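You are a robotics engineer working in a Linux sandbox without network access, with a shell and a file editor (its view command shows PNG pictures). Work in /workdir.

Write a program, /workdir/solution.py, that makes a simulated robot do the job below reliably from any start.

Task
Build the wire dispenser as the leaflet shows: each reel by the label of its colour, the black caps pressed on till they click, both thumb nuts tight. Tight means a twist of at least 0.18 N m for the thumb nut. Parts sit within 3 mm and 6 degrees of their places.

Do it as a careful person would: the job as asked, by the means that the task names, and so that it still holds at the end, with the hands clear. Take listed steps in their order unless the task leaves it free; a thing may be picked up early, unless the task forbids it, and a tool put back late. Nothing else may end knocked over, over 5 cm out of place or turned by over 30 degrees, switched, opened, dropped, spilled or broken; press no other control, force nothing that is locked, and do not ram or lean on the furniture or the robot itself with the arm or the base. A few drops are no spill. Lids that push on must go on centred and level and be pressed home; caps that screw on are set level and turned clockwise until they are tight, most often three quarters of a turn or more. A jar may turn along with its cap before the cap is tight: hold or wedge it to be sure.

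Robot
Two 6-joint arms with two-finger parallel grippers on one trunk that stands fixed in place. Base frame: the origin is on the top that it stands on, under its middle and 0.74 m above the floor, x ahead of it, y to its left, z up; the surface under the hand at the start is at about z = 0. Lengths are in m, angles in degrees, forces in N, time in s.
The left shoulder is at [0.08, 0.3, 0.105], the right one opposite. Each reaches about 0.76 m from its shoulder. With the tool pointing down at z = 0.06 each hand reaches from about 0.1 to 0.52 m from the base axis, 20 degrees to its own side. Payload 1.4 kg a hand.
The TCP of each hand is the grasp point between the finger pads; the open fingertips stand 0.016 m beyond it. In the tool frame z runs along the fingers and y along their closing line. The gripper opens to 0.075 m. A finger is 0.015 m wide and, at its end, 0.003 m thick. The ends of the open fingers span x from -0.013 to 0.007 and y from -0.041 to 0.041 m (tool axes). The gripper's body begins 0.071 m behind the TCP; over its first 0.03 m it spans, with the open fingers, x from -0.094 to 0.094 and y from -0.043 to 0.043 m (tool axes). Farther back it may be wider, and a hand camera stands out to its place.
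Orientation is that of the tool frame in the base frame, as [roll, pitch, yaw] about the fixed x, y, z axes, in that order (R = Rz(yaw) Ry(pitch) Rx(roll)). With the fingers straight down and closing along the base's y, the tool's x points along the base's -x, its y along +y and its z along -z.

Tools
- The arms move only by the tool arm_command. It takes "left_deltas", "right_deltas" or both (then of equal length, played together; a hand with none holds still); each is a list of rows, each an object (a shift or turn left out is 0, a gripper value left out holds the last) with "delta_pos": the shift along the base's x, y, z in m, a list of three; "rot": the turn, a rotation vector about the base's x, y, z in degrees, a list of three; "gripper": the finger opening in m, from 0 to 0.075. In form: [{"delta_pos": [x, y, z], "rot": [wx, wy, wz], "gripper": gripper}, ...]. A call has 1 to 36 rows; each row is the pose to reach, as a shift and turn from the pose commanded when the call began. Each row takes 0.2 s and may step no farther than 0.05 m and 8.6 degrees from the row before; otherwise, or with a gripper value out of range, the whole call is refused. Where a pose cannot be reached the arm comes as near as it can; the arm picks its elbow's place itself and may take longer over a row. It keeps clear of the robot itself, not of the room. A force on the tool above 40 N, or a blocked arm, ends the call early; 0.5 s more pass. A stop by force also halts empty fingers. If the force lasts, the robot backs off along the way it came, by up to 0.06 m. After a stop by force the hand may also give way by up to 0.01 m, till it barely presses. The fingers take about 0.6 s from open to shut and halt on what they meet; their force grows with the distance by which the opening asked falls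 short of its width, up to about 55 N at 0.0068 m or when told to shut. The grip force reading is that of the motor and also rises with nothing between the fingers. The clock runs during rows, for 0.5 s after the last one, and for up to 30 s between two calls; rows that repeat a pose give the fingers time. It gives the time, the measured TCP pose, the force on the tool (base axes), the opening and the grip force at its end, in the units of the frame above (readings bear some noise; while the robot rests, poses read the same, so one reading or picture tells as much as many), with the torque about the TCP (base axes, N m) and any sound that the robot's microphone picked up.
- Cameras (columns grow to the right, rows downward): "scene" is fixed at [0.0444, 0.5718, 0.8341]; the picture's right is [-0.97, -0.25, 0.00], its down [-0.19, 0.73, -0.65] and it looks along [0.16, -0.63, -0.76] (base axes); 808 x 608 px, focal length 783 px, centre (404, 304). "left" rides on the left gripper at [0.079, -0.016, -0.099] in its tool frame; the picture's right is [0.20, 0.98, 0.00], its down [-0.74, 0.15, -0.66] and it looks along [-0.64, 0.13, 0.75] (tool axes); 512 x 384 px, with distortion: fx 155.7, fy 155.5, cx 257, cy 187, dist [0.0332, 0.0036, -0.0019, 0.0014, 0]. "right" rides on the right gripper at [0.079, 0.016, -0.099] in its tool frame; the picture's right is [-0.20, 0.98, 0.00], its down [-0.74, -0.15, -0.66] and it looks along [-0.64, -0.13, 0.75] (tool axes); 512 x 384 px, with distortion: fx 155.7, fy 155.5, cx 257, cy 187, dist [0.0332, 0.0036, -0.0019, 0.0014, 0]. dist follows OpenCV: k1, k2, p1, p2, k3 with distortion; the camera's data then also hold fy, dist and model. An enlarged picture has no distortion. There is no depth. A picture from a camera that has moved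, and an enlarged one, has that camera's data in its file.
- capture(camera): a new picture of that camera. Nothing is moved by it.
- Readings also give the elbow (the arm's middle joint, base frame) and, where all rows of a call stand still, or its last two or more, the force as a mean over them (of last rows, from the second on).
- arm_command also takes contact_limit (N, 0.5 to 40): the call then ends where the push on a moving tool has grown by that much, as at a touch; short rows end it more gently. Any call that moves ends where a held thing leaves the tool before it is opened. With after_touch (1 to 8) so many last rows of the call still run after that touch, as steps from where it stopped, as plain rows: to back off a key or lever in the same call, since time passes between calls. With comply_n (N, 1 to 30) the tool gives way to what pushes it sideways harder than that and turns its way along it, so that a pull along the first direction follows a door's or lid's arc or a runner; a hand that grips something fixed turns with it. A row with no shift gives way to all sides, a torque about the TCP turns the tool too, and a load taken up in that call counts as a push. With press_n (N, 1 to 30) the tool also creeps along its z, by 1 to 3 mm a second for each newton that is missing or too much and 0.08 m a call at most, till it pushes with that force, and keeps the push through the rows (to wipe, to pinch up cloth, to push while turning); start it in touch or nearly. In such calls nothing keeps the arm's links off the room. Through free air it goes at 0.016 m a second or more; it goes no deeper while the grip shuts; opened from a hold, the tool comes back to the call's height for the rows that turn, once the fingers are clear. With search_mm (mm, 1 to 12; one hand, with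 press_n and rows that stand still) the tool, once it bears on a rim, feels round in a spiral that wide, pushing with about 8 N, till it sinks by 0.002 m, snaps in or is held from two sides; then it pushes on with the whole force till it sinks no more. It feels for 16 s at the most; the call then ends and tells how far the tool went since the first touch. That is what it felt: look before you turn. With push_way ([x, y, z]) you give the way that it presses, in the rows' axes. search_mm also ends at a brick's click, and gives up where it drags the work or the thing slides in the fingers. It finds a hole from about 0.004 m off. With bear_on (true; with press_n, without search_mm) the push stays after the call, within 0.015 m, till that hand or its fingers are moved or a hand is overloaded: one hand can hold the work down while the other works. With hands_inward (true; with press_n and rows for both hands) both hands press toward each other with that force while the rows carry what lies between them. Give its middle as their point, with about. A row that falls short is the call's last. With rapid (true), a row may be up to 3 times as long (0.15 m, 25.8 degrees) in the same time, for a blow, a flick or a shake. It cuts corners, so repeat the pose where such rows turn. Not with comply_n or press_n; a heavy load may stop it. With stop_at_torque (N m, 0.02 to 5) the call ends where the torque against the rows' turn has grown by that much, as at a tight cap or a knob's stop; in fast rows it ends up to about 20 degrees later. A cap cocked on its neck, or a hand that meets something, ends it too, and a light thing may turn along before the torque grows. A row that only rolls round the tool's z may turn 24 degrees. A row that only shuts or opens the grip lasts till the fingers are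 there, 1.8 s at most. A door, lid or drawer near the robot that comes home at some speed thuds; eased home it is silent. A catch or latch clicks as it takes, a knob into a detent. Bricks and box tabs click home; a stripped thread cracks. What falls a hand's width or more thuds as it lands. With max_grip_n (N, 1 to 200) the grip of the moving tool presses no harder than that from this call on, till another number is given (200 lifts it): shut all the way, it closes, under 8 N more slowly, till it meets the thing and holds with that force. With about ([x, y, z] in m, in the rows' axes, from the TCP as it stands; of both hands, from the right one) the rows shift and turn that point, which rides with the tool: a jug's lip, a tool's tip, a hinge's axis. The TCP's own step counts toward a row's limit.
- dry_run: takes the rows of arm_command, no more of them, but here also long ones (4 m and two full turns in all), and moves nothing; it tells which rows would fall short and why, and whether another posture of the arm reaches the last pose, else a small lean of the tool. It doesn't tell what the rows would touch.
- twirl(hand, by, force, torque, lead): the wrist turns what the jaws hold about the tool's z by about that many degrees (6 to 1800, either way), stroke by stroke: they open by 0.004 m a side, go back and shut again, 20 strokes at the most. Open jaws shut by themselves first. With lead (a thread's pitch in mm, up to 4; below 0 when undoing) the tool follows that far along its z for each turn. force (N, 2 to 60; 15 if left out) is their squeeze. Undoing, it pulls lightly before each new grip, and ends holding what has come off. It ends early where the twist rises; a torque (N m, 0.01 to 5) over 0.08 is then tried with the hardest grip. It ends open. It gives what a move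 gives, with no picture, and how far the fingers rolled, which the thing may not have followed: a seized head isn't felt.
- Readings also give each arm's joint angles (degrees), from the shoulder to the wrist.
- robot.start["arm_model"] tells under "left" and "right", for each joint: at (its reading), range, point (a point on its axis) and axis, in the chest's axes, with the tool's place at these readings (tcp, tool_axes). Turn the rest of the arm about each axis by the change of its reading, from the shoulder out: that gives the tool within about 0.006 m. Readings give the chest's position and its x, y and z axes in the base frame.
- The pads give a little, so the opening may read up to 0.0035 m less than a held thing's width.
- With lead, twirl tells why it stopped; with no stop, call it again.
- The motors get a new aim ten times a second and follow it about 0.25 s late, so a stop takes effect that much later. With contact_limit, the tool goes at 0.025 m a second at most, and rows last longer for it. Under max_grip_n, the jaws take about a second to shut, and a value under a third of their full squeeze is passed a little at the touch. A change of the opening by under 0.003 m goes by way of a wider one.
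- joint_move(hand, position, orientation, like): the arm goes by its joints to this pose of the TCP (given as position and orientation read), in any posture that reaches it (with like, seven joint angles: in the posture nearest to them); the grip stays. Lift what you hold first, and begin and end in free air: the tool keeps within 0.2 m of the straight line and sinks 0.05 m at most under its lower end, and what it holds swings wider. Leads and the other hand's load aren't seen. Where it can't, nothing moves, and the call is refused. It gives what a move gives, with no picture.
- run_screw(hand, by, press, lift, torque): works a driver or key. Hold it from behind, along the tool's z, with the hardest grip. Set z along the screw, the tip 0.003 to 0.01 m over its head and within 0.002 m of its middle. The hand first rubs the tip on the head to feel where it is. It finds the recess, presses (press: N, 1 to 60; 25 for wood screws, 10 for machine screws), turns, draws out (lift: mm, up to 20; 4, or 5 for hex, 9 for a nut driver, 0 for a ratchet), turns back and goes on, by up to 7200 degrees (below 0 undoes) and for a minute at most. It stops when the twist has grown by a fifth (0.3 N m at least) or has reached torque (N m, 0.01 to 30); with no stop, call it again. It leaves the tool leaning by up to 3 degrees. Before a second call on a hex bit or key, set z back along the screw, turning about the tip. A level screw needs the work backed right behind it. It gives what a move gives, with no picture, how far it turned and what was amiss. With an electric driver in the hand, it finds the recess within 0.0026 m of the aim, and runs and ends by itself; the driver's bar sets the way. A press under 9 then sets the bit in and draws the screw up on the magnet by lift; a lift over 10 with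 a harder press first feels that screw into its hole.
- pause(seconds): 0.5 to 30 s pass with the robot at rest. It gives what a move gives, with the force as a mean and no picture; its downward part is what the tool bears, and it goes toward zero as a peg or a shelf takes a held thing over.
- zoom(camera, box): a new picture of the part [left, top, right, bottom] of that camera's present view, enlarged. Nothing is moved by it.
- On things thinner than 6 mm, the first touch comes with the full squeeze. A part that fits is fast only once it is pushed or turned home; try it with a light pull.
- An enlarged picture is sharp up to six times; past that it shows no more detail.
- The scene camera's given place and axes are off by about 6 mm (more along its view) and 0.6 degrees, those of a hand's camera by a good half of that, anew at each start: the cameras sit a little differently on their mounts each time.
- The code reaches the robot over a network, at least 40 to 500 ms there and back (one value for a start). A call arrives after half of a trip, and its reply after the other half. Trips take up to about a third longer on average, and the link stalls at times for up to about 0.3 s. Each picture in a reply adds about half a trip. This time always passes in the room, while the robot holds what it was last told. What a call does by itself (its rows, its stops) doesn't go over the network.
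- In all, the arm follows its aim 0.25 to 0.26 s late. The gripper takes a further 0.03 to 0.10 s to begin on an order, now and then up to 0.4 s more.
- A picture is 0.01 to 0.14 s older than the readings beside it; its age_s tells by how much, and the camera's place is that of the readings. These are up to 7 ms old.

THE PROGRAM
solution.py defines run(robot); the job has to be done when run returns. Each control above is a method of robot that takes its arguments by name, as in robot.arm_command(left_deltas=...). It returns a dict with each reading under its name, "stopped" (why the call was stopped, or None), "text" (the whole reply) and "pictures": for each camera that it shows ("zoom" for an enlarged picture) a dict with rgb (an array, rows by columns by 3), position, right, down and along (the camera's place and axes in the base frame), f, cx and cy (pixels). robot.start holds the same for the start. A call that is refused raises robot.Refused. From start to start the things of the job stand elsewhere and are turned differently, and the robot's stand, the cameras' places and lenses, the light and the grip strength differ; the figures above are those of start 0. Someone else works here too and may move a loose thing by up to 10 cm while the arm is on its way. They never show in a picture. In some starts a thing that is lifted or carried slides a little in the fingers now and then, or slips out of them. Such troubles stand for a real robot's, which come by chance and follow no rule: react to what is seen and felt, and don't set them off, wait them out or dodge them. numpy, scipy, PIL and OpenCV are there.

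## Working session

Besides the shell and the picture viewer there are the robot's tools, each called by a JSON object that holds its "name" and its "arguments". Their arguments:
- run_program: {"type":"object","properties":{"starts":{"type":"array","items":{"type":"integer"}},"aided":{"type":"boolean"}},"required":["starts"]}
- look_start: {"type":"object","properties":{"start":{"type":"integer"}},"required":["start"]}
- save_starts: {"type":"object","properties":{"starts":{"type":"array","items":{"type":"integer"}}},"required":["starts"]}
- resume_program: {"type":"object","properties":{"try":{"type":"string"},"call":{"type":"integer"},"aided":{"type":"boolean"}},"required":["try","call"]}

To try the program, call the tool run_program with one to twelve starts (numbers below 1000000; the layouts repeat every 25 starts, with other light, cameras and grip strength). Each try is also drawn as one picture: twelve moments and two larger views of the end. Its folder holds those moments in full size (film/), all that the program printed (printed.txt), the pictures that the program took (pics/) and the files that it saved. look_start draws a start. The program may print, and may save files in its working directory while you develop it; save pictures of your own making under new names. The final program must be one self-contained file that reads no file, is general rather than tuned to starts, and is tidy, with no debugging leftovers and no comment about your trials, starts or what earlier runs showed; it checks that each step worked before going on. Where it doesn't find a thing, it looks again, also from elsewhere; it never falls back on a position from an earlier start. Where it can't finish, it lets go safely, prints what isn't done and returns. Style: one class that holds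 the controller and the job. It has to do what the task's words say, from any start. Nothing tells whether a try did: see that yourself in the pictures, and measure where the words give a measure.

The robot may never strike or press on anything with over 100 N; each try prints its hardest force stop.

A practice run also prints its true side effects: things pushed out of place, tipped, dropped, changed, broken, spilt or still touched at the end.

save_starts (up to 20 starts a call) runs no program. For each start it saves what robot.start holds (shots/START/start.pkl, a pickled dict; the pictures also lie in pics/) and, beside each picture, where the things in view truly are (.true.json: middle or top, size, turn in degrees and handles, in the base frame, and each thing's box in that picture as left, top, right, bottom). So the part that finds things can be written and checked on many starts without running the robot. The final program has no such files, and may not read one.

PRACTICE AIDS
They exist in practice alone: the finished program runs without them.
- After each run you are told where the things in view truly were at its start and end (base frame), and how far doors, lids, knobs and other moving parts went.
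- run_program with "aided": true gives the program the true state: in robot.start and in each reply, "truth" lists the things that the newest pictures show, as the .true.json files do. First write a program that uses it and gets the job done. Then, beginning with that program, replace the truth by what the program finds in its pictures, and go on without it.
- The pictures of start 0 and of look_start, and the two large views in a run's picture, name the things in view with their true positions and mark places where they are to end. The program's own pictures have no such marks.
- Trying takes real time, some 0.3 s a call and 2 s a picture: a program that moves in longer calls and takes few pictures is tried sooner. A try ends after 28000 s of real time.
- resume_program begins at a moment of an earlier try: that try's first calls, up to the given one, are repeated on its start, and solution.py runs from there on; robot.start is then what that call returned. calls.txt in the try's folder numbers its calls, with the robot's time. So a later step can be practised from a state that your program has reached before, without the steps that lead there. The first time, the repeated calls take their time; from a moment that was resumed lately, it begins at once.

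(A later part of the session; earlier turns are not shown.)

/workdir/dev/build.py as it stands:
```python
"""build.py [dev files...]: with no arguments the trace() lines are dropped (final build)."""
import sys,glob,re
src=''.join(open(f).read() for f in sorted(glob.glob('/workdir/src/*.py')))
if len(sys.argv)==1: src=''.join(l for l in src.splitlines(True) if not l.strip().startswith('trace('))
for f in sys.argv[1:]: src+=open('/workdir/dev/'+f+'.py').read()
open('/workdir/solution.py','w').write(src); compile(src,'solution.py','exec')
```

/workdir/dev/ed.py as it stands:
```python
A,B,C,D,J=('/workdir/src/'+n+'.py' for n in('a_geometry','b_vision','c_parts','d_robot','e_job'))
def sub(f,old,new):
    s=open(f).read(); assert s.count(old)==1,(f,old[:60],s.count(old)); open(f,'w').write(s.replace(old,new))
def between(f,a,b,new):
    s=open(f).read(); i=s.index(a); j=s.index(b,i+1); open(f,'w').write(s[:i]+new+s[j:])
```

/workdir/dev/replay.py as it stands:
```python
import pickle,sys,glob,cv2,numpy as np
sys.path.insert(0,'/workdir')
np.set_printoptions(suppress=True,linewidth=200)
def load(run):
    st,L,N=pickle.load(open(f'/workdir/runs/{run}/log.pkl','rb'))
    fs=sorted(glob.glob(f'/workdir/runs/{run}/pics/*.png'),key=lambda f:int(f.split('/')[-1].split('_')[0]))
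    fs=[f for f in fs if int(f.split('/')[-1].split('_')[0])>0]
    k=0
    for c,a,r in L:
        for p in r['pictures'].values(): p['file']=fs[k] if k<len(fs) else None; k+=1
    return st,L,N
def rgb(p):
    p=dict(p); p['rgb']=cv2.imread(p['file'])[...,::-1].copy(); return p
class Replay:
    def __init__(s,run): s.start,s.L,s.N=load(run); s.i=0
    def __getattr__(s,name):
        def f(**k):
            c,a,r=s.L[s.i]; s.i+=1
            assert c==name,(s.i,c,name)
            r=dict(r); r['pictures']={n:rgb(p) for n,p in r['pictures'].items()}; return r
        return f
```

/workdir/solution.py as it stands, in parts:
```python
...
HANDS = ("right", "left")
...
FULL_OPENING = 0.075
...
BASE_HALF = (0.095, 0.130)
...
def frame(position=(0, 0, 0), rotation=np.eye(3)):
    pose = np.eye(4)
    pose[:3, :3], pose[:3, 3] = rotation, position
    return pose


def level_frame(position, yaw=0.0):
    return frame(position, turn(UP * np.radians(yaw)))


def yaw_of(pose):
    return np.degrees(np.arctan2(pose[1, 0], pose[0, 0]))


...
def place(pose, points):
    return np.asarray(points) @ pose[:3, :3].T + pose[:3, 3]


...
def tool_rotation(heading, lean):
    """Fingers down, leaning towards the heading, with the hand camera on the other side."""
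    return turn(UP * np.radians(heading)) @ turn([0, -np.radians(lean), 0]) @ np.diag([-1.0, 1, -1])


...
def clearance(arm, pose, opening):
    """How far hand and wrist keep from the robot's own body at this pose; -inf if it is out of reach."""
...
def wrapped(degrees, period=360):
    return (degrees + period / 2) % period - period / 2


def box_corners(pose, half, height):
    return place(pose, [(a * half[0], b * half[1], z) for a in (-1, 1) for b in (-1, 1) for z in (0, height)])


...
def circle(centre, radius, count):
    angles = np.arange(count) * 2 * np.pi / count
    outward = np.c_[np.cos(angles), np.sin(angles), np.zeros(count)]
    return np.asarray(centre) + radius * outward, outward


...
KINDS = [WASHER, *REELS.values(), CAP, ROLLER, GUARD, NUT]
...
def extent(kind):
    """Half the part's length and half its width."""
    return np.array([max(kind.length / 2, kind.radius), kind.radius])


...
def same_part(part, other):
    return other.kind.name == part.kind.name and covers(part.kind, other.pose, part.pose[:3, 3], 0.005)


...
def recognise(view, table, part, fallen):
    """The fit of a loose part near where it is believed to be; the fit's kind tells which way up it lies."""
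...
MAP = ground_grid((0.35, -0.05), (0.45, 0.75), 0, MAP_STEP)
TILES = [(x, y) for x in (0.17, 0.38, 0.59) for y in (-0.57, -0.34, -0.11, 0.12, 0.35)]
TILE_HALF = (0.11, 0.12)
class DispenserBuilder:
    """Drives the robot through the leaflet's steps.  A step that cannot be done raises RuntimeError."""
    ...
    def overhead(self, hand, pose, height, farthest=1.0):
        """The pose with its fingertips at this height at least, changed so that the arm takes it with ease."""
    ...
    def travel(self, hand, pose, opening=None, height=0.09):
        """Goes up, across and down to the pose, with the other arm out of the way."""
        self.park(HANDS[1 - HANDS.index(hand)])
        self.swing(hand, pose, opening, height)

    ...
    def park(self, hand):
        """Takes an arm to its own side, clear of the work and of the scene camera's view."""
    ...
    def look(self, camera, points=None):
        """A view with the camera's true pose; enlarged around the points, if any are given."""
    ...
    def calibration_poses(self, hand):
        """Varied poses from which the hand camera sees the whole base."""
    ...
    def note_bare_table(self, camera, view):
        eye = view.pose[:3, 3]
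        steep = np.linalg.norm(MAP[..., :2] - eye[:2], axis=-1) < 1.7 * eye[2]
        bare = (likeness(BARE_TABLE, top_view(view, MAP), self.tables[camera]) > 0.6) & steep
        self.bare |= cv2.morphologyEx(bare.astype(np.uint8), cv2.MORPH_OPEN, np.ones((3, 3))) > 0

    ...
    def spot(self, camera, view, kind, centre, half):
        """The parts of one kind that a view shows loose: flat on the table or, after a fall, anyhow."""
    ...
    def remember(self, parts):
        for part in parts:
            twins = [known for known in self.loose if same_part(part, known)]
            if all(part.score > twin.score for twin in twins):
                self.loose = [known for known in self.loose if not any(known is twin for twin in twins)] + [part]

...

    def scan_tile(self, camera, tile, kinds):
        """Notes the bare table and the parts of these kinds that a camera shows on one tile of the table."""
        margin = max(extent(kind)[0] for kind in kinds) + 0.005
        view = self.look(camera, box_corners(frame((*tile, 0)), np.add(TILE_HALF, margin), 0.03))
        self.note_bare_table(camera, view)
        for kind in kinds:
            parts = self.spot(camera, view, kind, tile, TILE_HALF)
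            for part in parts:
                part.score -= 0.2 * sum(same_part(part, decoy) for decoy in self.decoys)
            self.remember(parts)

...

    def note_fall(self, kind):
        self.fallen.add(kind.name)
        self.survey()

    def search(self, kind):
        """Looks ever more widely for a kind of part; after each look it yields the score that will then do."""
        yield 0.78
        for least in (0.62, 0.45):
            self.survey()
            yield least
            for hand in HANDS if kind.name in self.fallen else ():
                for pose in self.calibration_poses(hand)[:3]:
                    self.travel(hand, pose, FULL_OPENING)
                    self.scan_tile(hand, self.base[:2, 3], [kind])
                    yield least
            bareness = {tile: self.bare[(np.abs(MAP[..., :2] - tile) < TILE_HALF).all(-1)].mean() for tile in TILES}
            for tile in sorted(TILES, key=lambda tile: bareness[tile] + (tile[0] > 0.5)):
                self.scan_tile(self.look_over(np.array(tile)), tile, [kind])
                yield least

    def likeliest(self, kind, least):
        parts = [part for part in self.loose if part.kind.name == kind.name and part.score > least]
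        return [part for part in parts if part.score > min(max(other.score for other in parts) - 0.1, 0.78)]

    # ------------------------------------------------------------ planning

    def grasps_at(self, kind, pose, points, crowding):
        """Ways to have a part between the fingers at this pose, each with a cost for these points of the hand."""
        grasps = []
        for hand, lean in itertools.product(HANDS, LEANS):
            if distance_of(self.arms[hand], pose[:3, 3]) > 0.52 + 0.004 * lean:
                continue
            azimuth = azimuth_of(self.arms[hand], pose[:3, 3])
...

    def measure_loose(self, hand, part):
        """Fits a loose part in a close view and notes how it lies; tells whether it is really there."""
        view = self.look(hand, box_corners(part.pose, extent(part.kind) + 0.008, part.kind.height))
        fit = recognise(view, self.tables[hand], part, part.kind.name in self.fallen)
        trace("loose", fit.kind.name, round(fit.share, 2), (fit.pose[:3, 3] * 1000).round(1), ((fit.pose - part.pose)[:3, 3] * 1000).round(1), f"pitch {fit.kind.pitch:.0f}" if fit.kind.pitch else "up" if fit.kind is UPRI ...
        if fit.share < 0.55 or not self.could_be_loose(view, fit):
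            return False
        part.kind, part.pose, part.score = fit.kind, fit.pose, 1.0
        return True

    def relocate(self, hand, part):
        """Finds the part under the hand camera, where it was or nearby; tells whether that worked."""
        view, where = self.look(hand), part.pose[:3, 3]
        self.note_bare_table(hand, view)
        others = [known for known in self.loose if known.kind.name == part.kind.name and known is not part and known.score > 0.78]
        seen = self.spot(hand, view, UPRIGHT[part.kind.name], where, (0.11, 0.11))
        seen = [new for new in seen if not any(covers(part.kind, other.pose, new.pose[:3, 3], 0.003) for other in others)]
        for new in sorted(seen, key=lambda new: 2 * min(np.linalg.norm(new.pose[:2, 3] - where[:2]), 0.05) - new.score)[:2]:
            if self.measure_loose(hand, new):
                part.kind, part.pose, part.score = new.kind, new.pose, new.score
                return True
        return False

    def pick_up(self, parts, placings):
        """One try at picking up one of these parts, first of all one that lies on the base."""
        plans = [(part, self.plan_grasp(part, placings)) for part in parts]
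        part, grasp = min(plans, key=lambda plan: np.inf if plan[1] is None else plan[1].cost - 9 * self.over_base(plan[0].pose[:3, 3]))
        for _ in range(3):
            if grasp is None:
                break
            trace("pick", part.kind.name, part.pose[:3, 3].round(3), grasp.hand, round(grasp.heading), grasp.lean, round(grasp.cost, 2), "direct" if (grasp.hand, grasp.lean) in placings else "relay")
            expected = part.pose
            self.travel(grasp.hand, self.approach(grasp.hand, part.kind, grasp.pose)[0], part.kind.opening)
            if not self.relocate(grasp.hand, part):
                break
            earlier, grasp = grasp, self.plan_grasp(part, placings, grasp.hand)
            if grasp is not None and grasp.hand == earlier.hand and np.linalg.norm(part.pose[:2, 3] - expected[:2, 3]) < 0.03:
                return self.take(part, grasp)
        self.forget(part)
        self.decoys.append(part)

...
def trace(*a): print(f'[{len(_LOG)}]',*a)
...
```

```bash
cd /workdir; for s in 110 90009; do echo == $s; grep -E "pick|force on|survey|=====|roller: |LOST|base " runs/027_start$s/printed.txt | sed 's/ (the readings.*//; s/| stopped.*limit//' | cut -c1-170; done
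```

```text
== 110
[4] base scene ('red', 'green', 'blue') 20 0.07 [0.27647932 0.36908077 0.01859445] -23.95105006671921
[6] base scene ('blue', 'green', 'red') 142 0.52 [ 0.37191714 -0.08569345  0.0141844 ] 0.097908283307533
[8] base scene ('blue', 'green', 'red') 144 0.53 [ 0.37192255 -0.08568495  0.01418016] 0.10778139183440504
[10] base scene ('red', 'blue', 'green') 48 0.18 [ 0.3692239  -0.25771883  0.01770281] 0.05050086604553164
[12] base scene ('blue', 'green', 'red') 21 0.08 [0.29483558 0.32261765 0.01822972] -13.410440661595638
[15] base right ('blue', 'green', 'red') 269 0.98 [ 0.38039659 -0.07308166  0.02016717] 1.651017510062648
[83] survey 
   nylon roller: 0.94@0.352,-0.330 0.88@0.253,-0.431 0.78@0.668,0.372 0.67@0.159,-0.013 0.67@0.275,0.188 0.67@0.194,0.060 0.66@0.258,0.206 0.62@0.504,0.140 0.62@0.447,0.2
[83] ===== felt washer [0.048 0.085] 101.5
[83] pick felt washer [ 0.167 -0.007  0.   ] right 85 12 0.02 direct
[122] ===== felt washer [0.048 0.   ] 166.2
[122] pick felt washer [0.201 0.067 0.   ] right 69 12 0.03 direct
[156] ===== felt washer [ 0.048 -0.085] 213.7
[156] pick felt washer [0.456 0.278 0.   ] left 72 36 2.06 direct
[187] ===== blue reel [0.048 0.085] 270.5
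[187] pick blue reel [0.399 0.174 0.   ] left 55 18 0.17 direct
[239] ===== green reel [0.048 0.   ] 347.0
[239] pick green reel [0.574 0.23  0.   ] left 22 36 3.12 direct
[285] ===== red reel [ 0.048 -0.085] 411.9
[285] pick red reel [0.28  0.214 0.   ] right 67 24 0.26 direct
[328] ===== black cap [0.048 0.085] 485.4
[328] pick black cap [ 0.324 -0.265  0.   ] right 8 18 0.08 direct
[359] ===== black cap [0.048 0.   ] 527.1
[359] pick black cap [ 0.394 -0.234  0.   ] right 86 12 0.18 direct
[387] ===== black cap [ 0.048 -0.085] 561.1
[404] survey 
   nylon roller: 1.00@0.352,-0.331 0.91@0.253,-0.432 0.78@0.668,0.372 0.64@0.659,-0.261 0.62@0.504,0.140 0.61@0.498,-0.213 0.57@0.416,-0.187 0.56@0.401,-0.173 0.56@0.668,
[404] pick black cap [ 0.246 -0.25   0.   ] right 15 6 0.0 direct
[433] ===== nylon roller [-0.041  0.   ] 620.1
[433] pick nylon roller [ 0.352 -0.331  0.   ] right -36 6 0.04 direct
[467] ===== nylon roller [-0.064  0.029] 666.4
[467] pick nylon roller [ 0.253 -0.432  0.   ] right -94 6 0.17 direct
[494] ===== nylon roller [-0.064 -0.029] 705.4
[494] pick nylon roller [0.668 0.372 0.   ] left 22 36 9.52 direct
[520] survey 
   nylon roller: 0.75@0.284,-0.076 0.64@0.659,-0.261 0.62@0.504,0.140 0.62@0.498,-0.213 0.57@0.417,-0.187 0.57@0.401,-0.173 
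[520] pick nylon roller [ 0.284 -0.076  0.018] right 30 6 0.04 direct
[524] pick nylon roller [0.504 0.14  0.   ] left -5 30 0.65 direct
[530] pick nylon roller [ 0.659 -0.261  0.   ] right -26 36 8.41 direct
  #533 t=795.1 arm_command: stopped in row 31 (right hand)  at 48 N
  #534 t=796.7 arm_command: stopped in row 5 (right hand):  at 47 N
[575] pick nylon roller [ 0.573 -0.417  0.   ] right -13 18 0.22 direct
[583] pick nylon roller [ 0.573 -0.419 -0.   ] right -28 24 0.34 direct
[618] ===== guard [-0.052  0.   ] 986.5
[635] survey 
   nylon roller: 0.64@0.542,-0.189 0.64@0.544,-0.216 0.63@0.538,-0.157 0.59@0.418,-0.187 0.57@0.399,-0.174 0.56@0.552,-0.249 0.55@0.537,0.408 
[649] pick guard [ 0.435 -0.349  0.012] right -93 6 2.68 direct
[676] ===== thumb nut [-0.052  0.062] 1091.5
[676] pick thumb nut [ 0.289 -0.33   0.   ] right -7 6 0.0 direct
[786] ===== thumb nut [-0.052 -0.062] 1401.0
[786] pick thumb nut [ 0.147 -0.407  0.   ] right -81 6 0.02 direct
[796] LOST thumb nut
[814] survey 
   nylon roller: 0.64@0.540,-0.167 0.63@0.543,-0.209 0.62@0.537,-0.144 0.59@0.419,-0.186 0.57@0.400,-0.174 0.56@0.551,-0.249 0.55@0.537,0.408 
[814] pick thumb nut [ 0.152 -0.412  0.   ] right -81 6 0.02 direct
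== 90009
[4] base scene ('blue', 'green', 'red') 223 0.81 [ 0.37854114 -0.18563306  0.02050907] 0.2864084383172732
[71] survey 
   nylon roller: 1.00@0.356,-0.544 0.66@0.131,0.089 0.65@0.699,0.279 0.60@0.452,0.087 0.59@0.682,-0.398 0.56@0.153,0.079 
[71] ===== felt washer [0.048 0.085] 98.4
[71] pick felt washer [0.463 0.087 0.   ] right 44 24 0.21 direct
[125] ===== felt washer [0.048 0.   ] 192.4
[142] survey 
   nylon roller: 1.00@0.356,-0.544 0.66@0.131,0.089 0.65@0.699,0.279 0.59@0.682,-0.398 0.56@0.153,0.079 0.55@0.516,-0.383 
[169] pick felt washer [ 0.165 -0.076  0.   ] right 65 6 0.0 direct
[195] ===== felt washer [ 0.048 -0.085] 345.8
[211] survey 
   nylon roller: 1.00@0.356,-0.544 0.66@0.131,0.088 0.66@0.699,0.279 0.59@0.682,-0.398 0.56@0.153,0.079 0.55@0.516,-0.383 
[251] pick felt washer [0.648 0.073 0.   ] left -21 41 2.77 relay
[267] pick felt washer [0.242 0.008 0.   ] right 59 6 0.0 direct
[310] ===== blue reel [0.048 0.085] 620.3
[310] pick blue reel [0.36  0.178 0.   ] right 58 30 0.39 direct
[313] pick blue reel [0.406 0.146 0.006] right 52 30 0.39 direct
[340] ===== green reel [0.048 0.   ] 666.9
[340] pick green reel [0.42  0.012 0.   ] right 41 12 0.01 direct
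[369] ===== red reel [ 0.048 -0.085] 710.4
[369] pick red reel [0.15 0.1  0.  ] right 77 6 0.0 direct
[402] ===== black cap [0.048 0.085] 760.8
[402] pick black cap [ 0.269 -0.364  0.   ] right -17 12 0.01 direct
[405] pick black cap [ 0.222 -0.352 -0.   ] right -33 12 0.01 direct
[434] ===== black cap [0.048 0.   ] 805.6
[434] pick black cap [ 0.321 -0.358  0.   ] right -43 6 0.02 direct
[461] ===== black cap [ 0.048 -0.085] 842.4
[477] survey 
   nylon roller: 1.00@0.356,-0.544 0.66@0.699,0.279 0.63@0.397,-0.281 0.59@0.682,-0.398 0.55@0.516,-0.383 
[477] pick black cap [ 0.269 -0.364  0.   ] right -17 6 0.0 direct
[497] LOST black cap
[513] survey 
   nylon roller: 1.00@0.356,-0.544 0.66@0.699,0.279 0.63@0.397,-0.281 0.59@0.682,-0.398 0.55@0.516,-0.383 
[513] pick black cap [ 0.295 -0.364  0.   ] right -15 6 0.0 direct
[541] ===== nylon roller [-0.041  0.   ] 950.2
[541] pick nylon roller [ 0.356 -0.544  0.   ] right -39 6 0.0 direct
[568] ===== nylon roller [-0.064  0.029] 988.2
[584] survey 
   nylon roller: 0.66@0.699,0.279 0.63@0.397,-0.281 0.59@0.682,-0.398 0.55@0.516,-0.383 
[584] pick nylon roller [ 0.397 -0.281  0.018] right -57 12 4.18 direct
[588] pick nylon roller [0.699 0.279 0.   ] left 13 41 7.47 relay
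  #590 t=1032.2 arm_command: stopped in row 30 (left hand):  at 40 N
  #591 t=1033.8 arm_command: stopped in row 4 (left hand):   at 40 N
[623] pick nylon roller [ 0.522 -0.203  0.   ] right -3 30 4.04 direct
[654] survey 
   nylon roller: 0.59@0.682,-0.398 0.56@0.562,0.307 0.55@0.516,-0.383 
[654] pick nylon roller [0.53  0.009 0.   ] right -12 30 0.63 direct
[659] pick nylon roller [0.562 0.307 0.   ] left 31 30 0.88 direct
[665] pick nylon roller [ 0.529 -0.039  0.   ] left -6 41 1.62 relay
[669] pick nylon roller [ 0.516 -0.383  0.   ] right 20 30 2.42 direct
[675] pick nylon roller [ 0.524 -0.178  0.   ] right 15 30 3.8 direct
[679] pick nylon roller [ 0.682 -0.398  0.   ] right 21 41 7.73 relay
  #680 t=1286.2 arm_command: stopped in row 17 (right hand)  at 58 N
  #681 t=1287.7 arm_command: stopped in row 5 (right hand):  at 59 N
[684] pick nylon roller [ 0.527 -0.076  0.   ] left -24 36 2.62 direct
[690] pick nylon roller [ 0.115 -0.281  0.   ] right -26 -30 2.92 relay
[695] pick nylon roller [ 0.227 -0.241 -0.   ] right 19 6 0.0 direct
[721] ===== nylon roller [-0.064 -0.029] 1368.3
[738] survey 
   nylon roller:  
[767] pick nylon roller [ 0.546 -0.199  0.   ] right -3 30 3.47 direct
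[798] survey 
   nylon roller:  
[798] pick nylon roller [0.556 0.017 0.   ] left -30 30 0.85 direct
[803] pick nylon roller [ 0.539 -0.377  0.   ] right 21 30 2.18 direct
[809] pick nylon roller [ 0.115 -0.281  0.   ] right -26 -30 2.92 relay
[812] pick nylon roller [ 0.558 -0.006  0.   ] right 46 30 2.94 direct
[816] pick nylon roller [ 0.553 -0.037  0.   ] right -17 30 2.26 direct
[820] pick nylon roller [ 0.551 -0.076  0.   ] right -21 24 2.01 direct
[824] pick nylon roller [0.465 0.426 0.   ] left 62 30 3.24 direct
[830] pick nylon roller [0.555 0.454 0.   ] left -28 36 3.51 direct
[834] pick nylon roller [ 0.548 -0.176  0.   ] right -16 30 3.79 direct
[840] pick nylon roller [ 0.544 -0.22   0.   ] right 9 30 3.84 direct
[844] pick nylon roller [ 0.542 -0.258  0.   ] right -10 30 3.84 direct
[848] pick nylon roller [0.6   0.298 0.   ] left 60 36 4.25 direct
[853] pick nylon roller [0.648 0.301 0.   ] left 30 36 6.12 direct
  #854 t=1718.6 arm_command: stopped in row 9 (left hand):   at 40 N
  #855 t=1720.4 arm_command: stopped in row 6 (left hand):   at 40 N
Stopped: no nylon roller could be picked up.
```

```bash
cd /workdir; cp -r src dev/src027; PYTHONPATH=dev python3 - <<'E'
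from ed import *
between(D,"TILES = [","\n\n\nclass",'''WORK_AREA = (np.abs(MAP[..., :2] - (0.38, -0.11)) < (0.32, 0.58)).all(-1)
TILES = [box_corners(frame((x, y, 0)), (0.11, 0.12), 0) for x in (0.17, 0.38, 0.59) for y in (-0.57, -0.34, -0.11, 0.12, 0.35)]
LOOKOUTS = [(0.24, -90, 0), (0.24, 90, 0), (0.24, 0, -5), (0.33, 0, 8), (0.38, 0, 25), (0.38, 0, 38)]      # distance, swing, lean
SURE = 0.78                                 # a part that scores more than this is taken to be there''')
between(J,"    def scan_tile(","    def note_fall(",'''    def scan(self, camera, points, kinds):
        """Notes the bare table and the parts that a camera shows among these points, with a closer look at doubtful ones."""
        low, high = points[:, :2].min(0), points[:, :2].max(0)
        margin = max(extent(kind)[0] for kind in kinds) + 0.005
        view = self.look(camera, points[:, None] + box_corners(frame(), (margin, margin), 0.03))
        self.note_bare_table(camera, view)
        for kind in kinds:
            parts = self.spot(camera, view, kind, (low + high) / 2, (high - low) / 2)
            for rank, part in enumerate(parts):
                part.score -= 0.2 * sum(same_part(part, decoy) for decoy in self.decoys)
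                if 0.48 < part.score < 0.9 and not (rank < 4 and self.measure_loose(camera, part, 0.7)):
                    part.score = min(part.score, 0.7)
            self.remember(parts)

    def survey(self):
        """Lists the loose parts afresh with the scene camera."""
        for hand in HANDS:
            self.park(hand)
        self.loose = []
        if self.tables["scene"] is not None:
            for tile in TILES:
                self.scan("scene", tile, KINDS)
        trace("survey", *[f"\\n   {kind.name}: " + " ".join(f"{p.score:.2f}@{p.pose[0, 3]:.3f},{p.pose[1, 3]:.3f}" for p in sorted(self.loose, key=lambda p: -p.score) if p.kind.name == kind.name and p.score > 0.55) for kind in KINDS])

    def lookouts(self):
        """Poses from which the hand cameras show the table, each the one that shows most of what is still unseen.

        Each comes with the two halves of what it shows clear of the fingers.
        """
        spots, unseen, lookouts = MAP[WORK_AREA][::17], 1.15 - self.bare[WORK_AREA][::17], []
        for (hand, arm), azimuth, (distance, swing, lean) in itertools.product(self.arms.items(), range(-80, 81, 20), LOOKOUTS):
            position = place(level_frame(arm.points[0] * [1, 1, 0], azimuth), (distance, 0, 0.14))
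            pose = self.overhead(hand, frame(position, tool_rotation(azimuth + swing, lean)), 0.12)
            across, down, depth = rays = place(np.linalg.inv(pose @ arm.mount), spots).T
            shown = (np.abs(across) < depth) & (-depth < down) & (down < 0) & (np.linalg.norm(rays, axis=0) < 0.48)
            halves = [spots[half] for half in (shown & (across < 0.01), shown & (across > -0.01)) if half.sum() > 20]
            if clearance(arm, pose, FULL_OPENING) > 0.03:
                sharpness = shown * np.interp(np.linalg.norm(rays, axis=0), (0.3, 0.48), (1, 0.4))
                lookouts.append(SimpleNamespace(hand=hand, pose=pose, halves=halves, sharpness=sharpness))
        for _ in range(26):
            lookout = lookouts.pop(np.argmax([lookout.sharpness @ unseen for lookout in lookouts]))
            unseen *= 1 - lookout.sharpness
            yield lookout

''')
between(J,"    def search(","    # ------------------------------------------------------------ planning",'''    def search(self, kind):
        """Looks ever more widely for a kind of part; after each look it yields the score that will then do."""
        yield SURE
        for least in (SURE, 0.5):
            self.survey()
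            yield least
            for hand in HANDS if kind.name in self.fallen else ():
                for pose in self.calibration_poses(hand)[:3]:
                    self.travel(hand, pose, FULL_OPENING)
                    self.scan(hand, box_corners(self.base, np.add(BASE_HALF, 0.01), 0), [kind])
                    yield least
            for lookout in self.lookouts():
                trace("lookout", lookout.hand, lookout.pose[:3, 3].round(2))
                self.travel(lookout.hand, lookout.pose, FULL_OPENING)
                for half in lookout.halves:
                    self.scan(lookout.hand, half, [kind])
                yield least

    def likeliest(self, kind, least):
        parts = [part for part in self.loose if part.kind.name == kind.name and part.score > least]
        return [part for part in parts if part.score > min(max(other.score for other in parts) - 0.1, SURE)]

''')
sub(J,'''    def measure_loose(self, hand, part):
        """Fits a loose part in a close view and notes how it lies; tells whether it is really there."""
        view = self.look(hand, box_corners(part.pose, extent(part.kind) + 0.008, part.kind.height))
        fit = recognise(view, self.tables[hand], part, part.kind.name in self.fallen)
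        trace("loose", fit.kind.name,''','''    def measure_loose(self, camera, part, least=0.55):
        """Fits a loose part in an enlarged view and notes how it lies; tells whether it is really there."""
        view = self.look(camera, box_corners(part.pose, extent(part.kind) + 0.008, part.kind.height))
        fit = recognise(view, self.tables[camera], part, part.kind.name in self.fallen)
        trace("loose" if least < 0.6 else f"check {camera} {part.score:.2f} w{fit.weakest:.2f}", fit.kind.name,''')
sub(J,"if fit.share < 0.55 or not self.could_be_loose","if fit.share < least or not self.could_be_loose")
sub(J,"known is not part and known.score > 0.78]","known is not part and known.score > SURE]")
sub(J,'''            if grasp is None:
                break
            trace("pick"''','''            if grasp is None or (part.score < SURE and grasp.cost > 1.2):       # a doubtful part is not worth a tight squeeze
                break
            trace("pick"''')
E
grep -n "TILE_HALF\|scan_tile\|0\.78" src/*.py; python3 dev/build.py hook; cd dev; cat > t81.py <<'E'
from replay import *
import solution as S,time
for n in sys.argv[1:]:
    st,L,N=load('027_start'+n); s=[x for x in N if x.get('what')=='state'][0]
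    class R: start=st
    b=S.DispenserBuilder(R()); b.arms=s['arms']; t0=time.time()
    spots=S.MAP[S.WORK_AREA][::17]; un=np.ones(len(spots))
    for l in b.lookouts():
        un*=1-l.sharpness; print(l.hand,l.pose[:3,3].round(2),round(S.wrapped(S.yaw_of(l.pose)+180)),[len(h) for h in l.halves],un.mean().round(3))
    print(time.time()-t0)
    im=np.full((700,1300,3),255,np.uint8)
    for p,u in zip(spots,un): cv2.circle(im,(int((.55-p[1])*1000),int((.73-p[0])*1000)),5,(0,int(255*(1-u)),int(255*u)),-1)
    cv2.imwrite('../pics/t.png',im[::2,::2])
E
python3 t81.py 90009
```

```text
src/d_robot.py:8:SURE = 0.78                                 # a part that scores more than this is taken to be there
right [ 0.35 -0.06  0.14] 40 [591, 584] 0.822
right [ 0.42 -0.43  0.14] -20 [479, 485] 0.666
right [ 0.24 -0.15  0.14] 40 [368, 353] 0.538
left [0.3  0.3  0.14] 90 [370, 343] 0.415
right [ 0.18 -0.51  0.14] 30 [310, 364] 0.299
left [0.44 0.3  0.14] 0 [493, 357] 0.219
right [ 0.44 -0.3   0.14] 0 [557, 488] 0.181
left [0.18 0.09 0.14] -60 [242, 377] 0.148
right [ 0.29 -0.38  0.14] 70 [374, 378] 0.122
left [0.24 0.45 0.14] 130 [47, 287] 0.098
left [0.42 0.17 0.14] -20 [567, 546] 0.079
right [ 0.22 -0.59  0.14] -60 [197, 406] 0.063
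right [ 0.42 -0.43  0.14] -20 [458, 415] 0.053
left [ 0.13 -0.07  0.14] -80 [232, 552] 0.044
left [0.44 0.3  0.14] 0 [428, 334] 0.037
left [0.24 0.15 0.14] 50 [383, 341] 0.031
right [ 0.42 -0.17  0.14] 20 [540, 567] 0.025
right [ 0.35 -0.54  0.14] -40 [186, 457] 0.021
right [ 0.1  -0.54  0.14] -170 [211, 144] 0.018
left [0.42 0.43 0.14] 20 [408, 48] 0.016
right [ 0.42 -0.17  0.14] 20 [488, 503] 0.014
right [ 0.35 -0.54  0.14] -40 [216, 516] 0.012
left [0.1  0.54 0.14] 170 [143] 0.011
left [0.42 0.17 0.14] -20 [499, 492] 0.009
right [ 0.44 -0.3   0.14] 0 [507, 432] 0.008
left [ 0.13 -0.07  0.14] -80 [262, 592] 0.008
0.28113293647766113
```

View /workdir/pics/t.png

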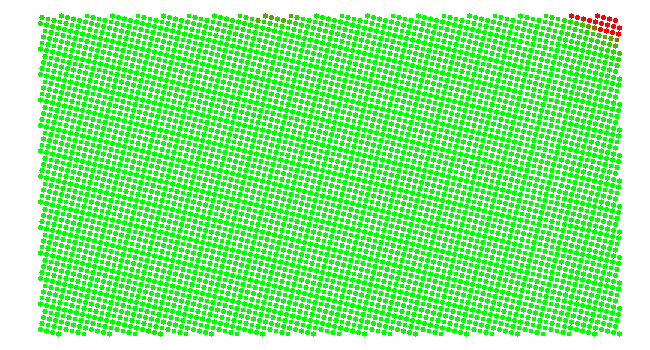

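```bash
cd /workdir; ls; wc -l src/*.py solution.py
```

```text
dev
pics
runs
shots
solution.py
src
src_v1
start0
stats.py
   220 src/a_geometry.py
   222 src/b_vision.py
   280 src/c_parts.py
   319 src/d_robot.py
   616 src/e_job.py
  1685 solution.py
  3342 total
```

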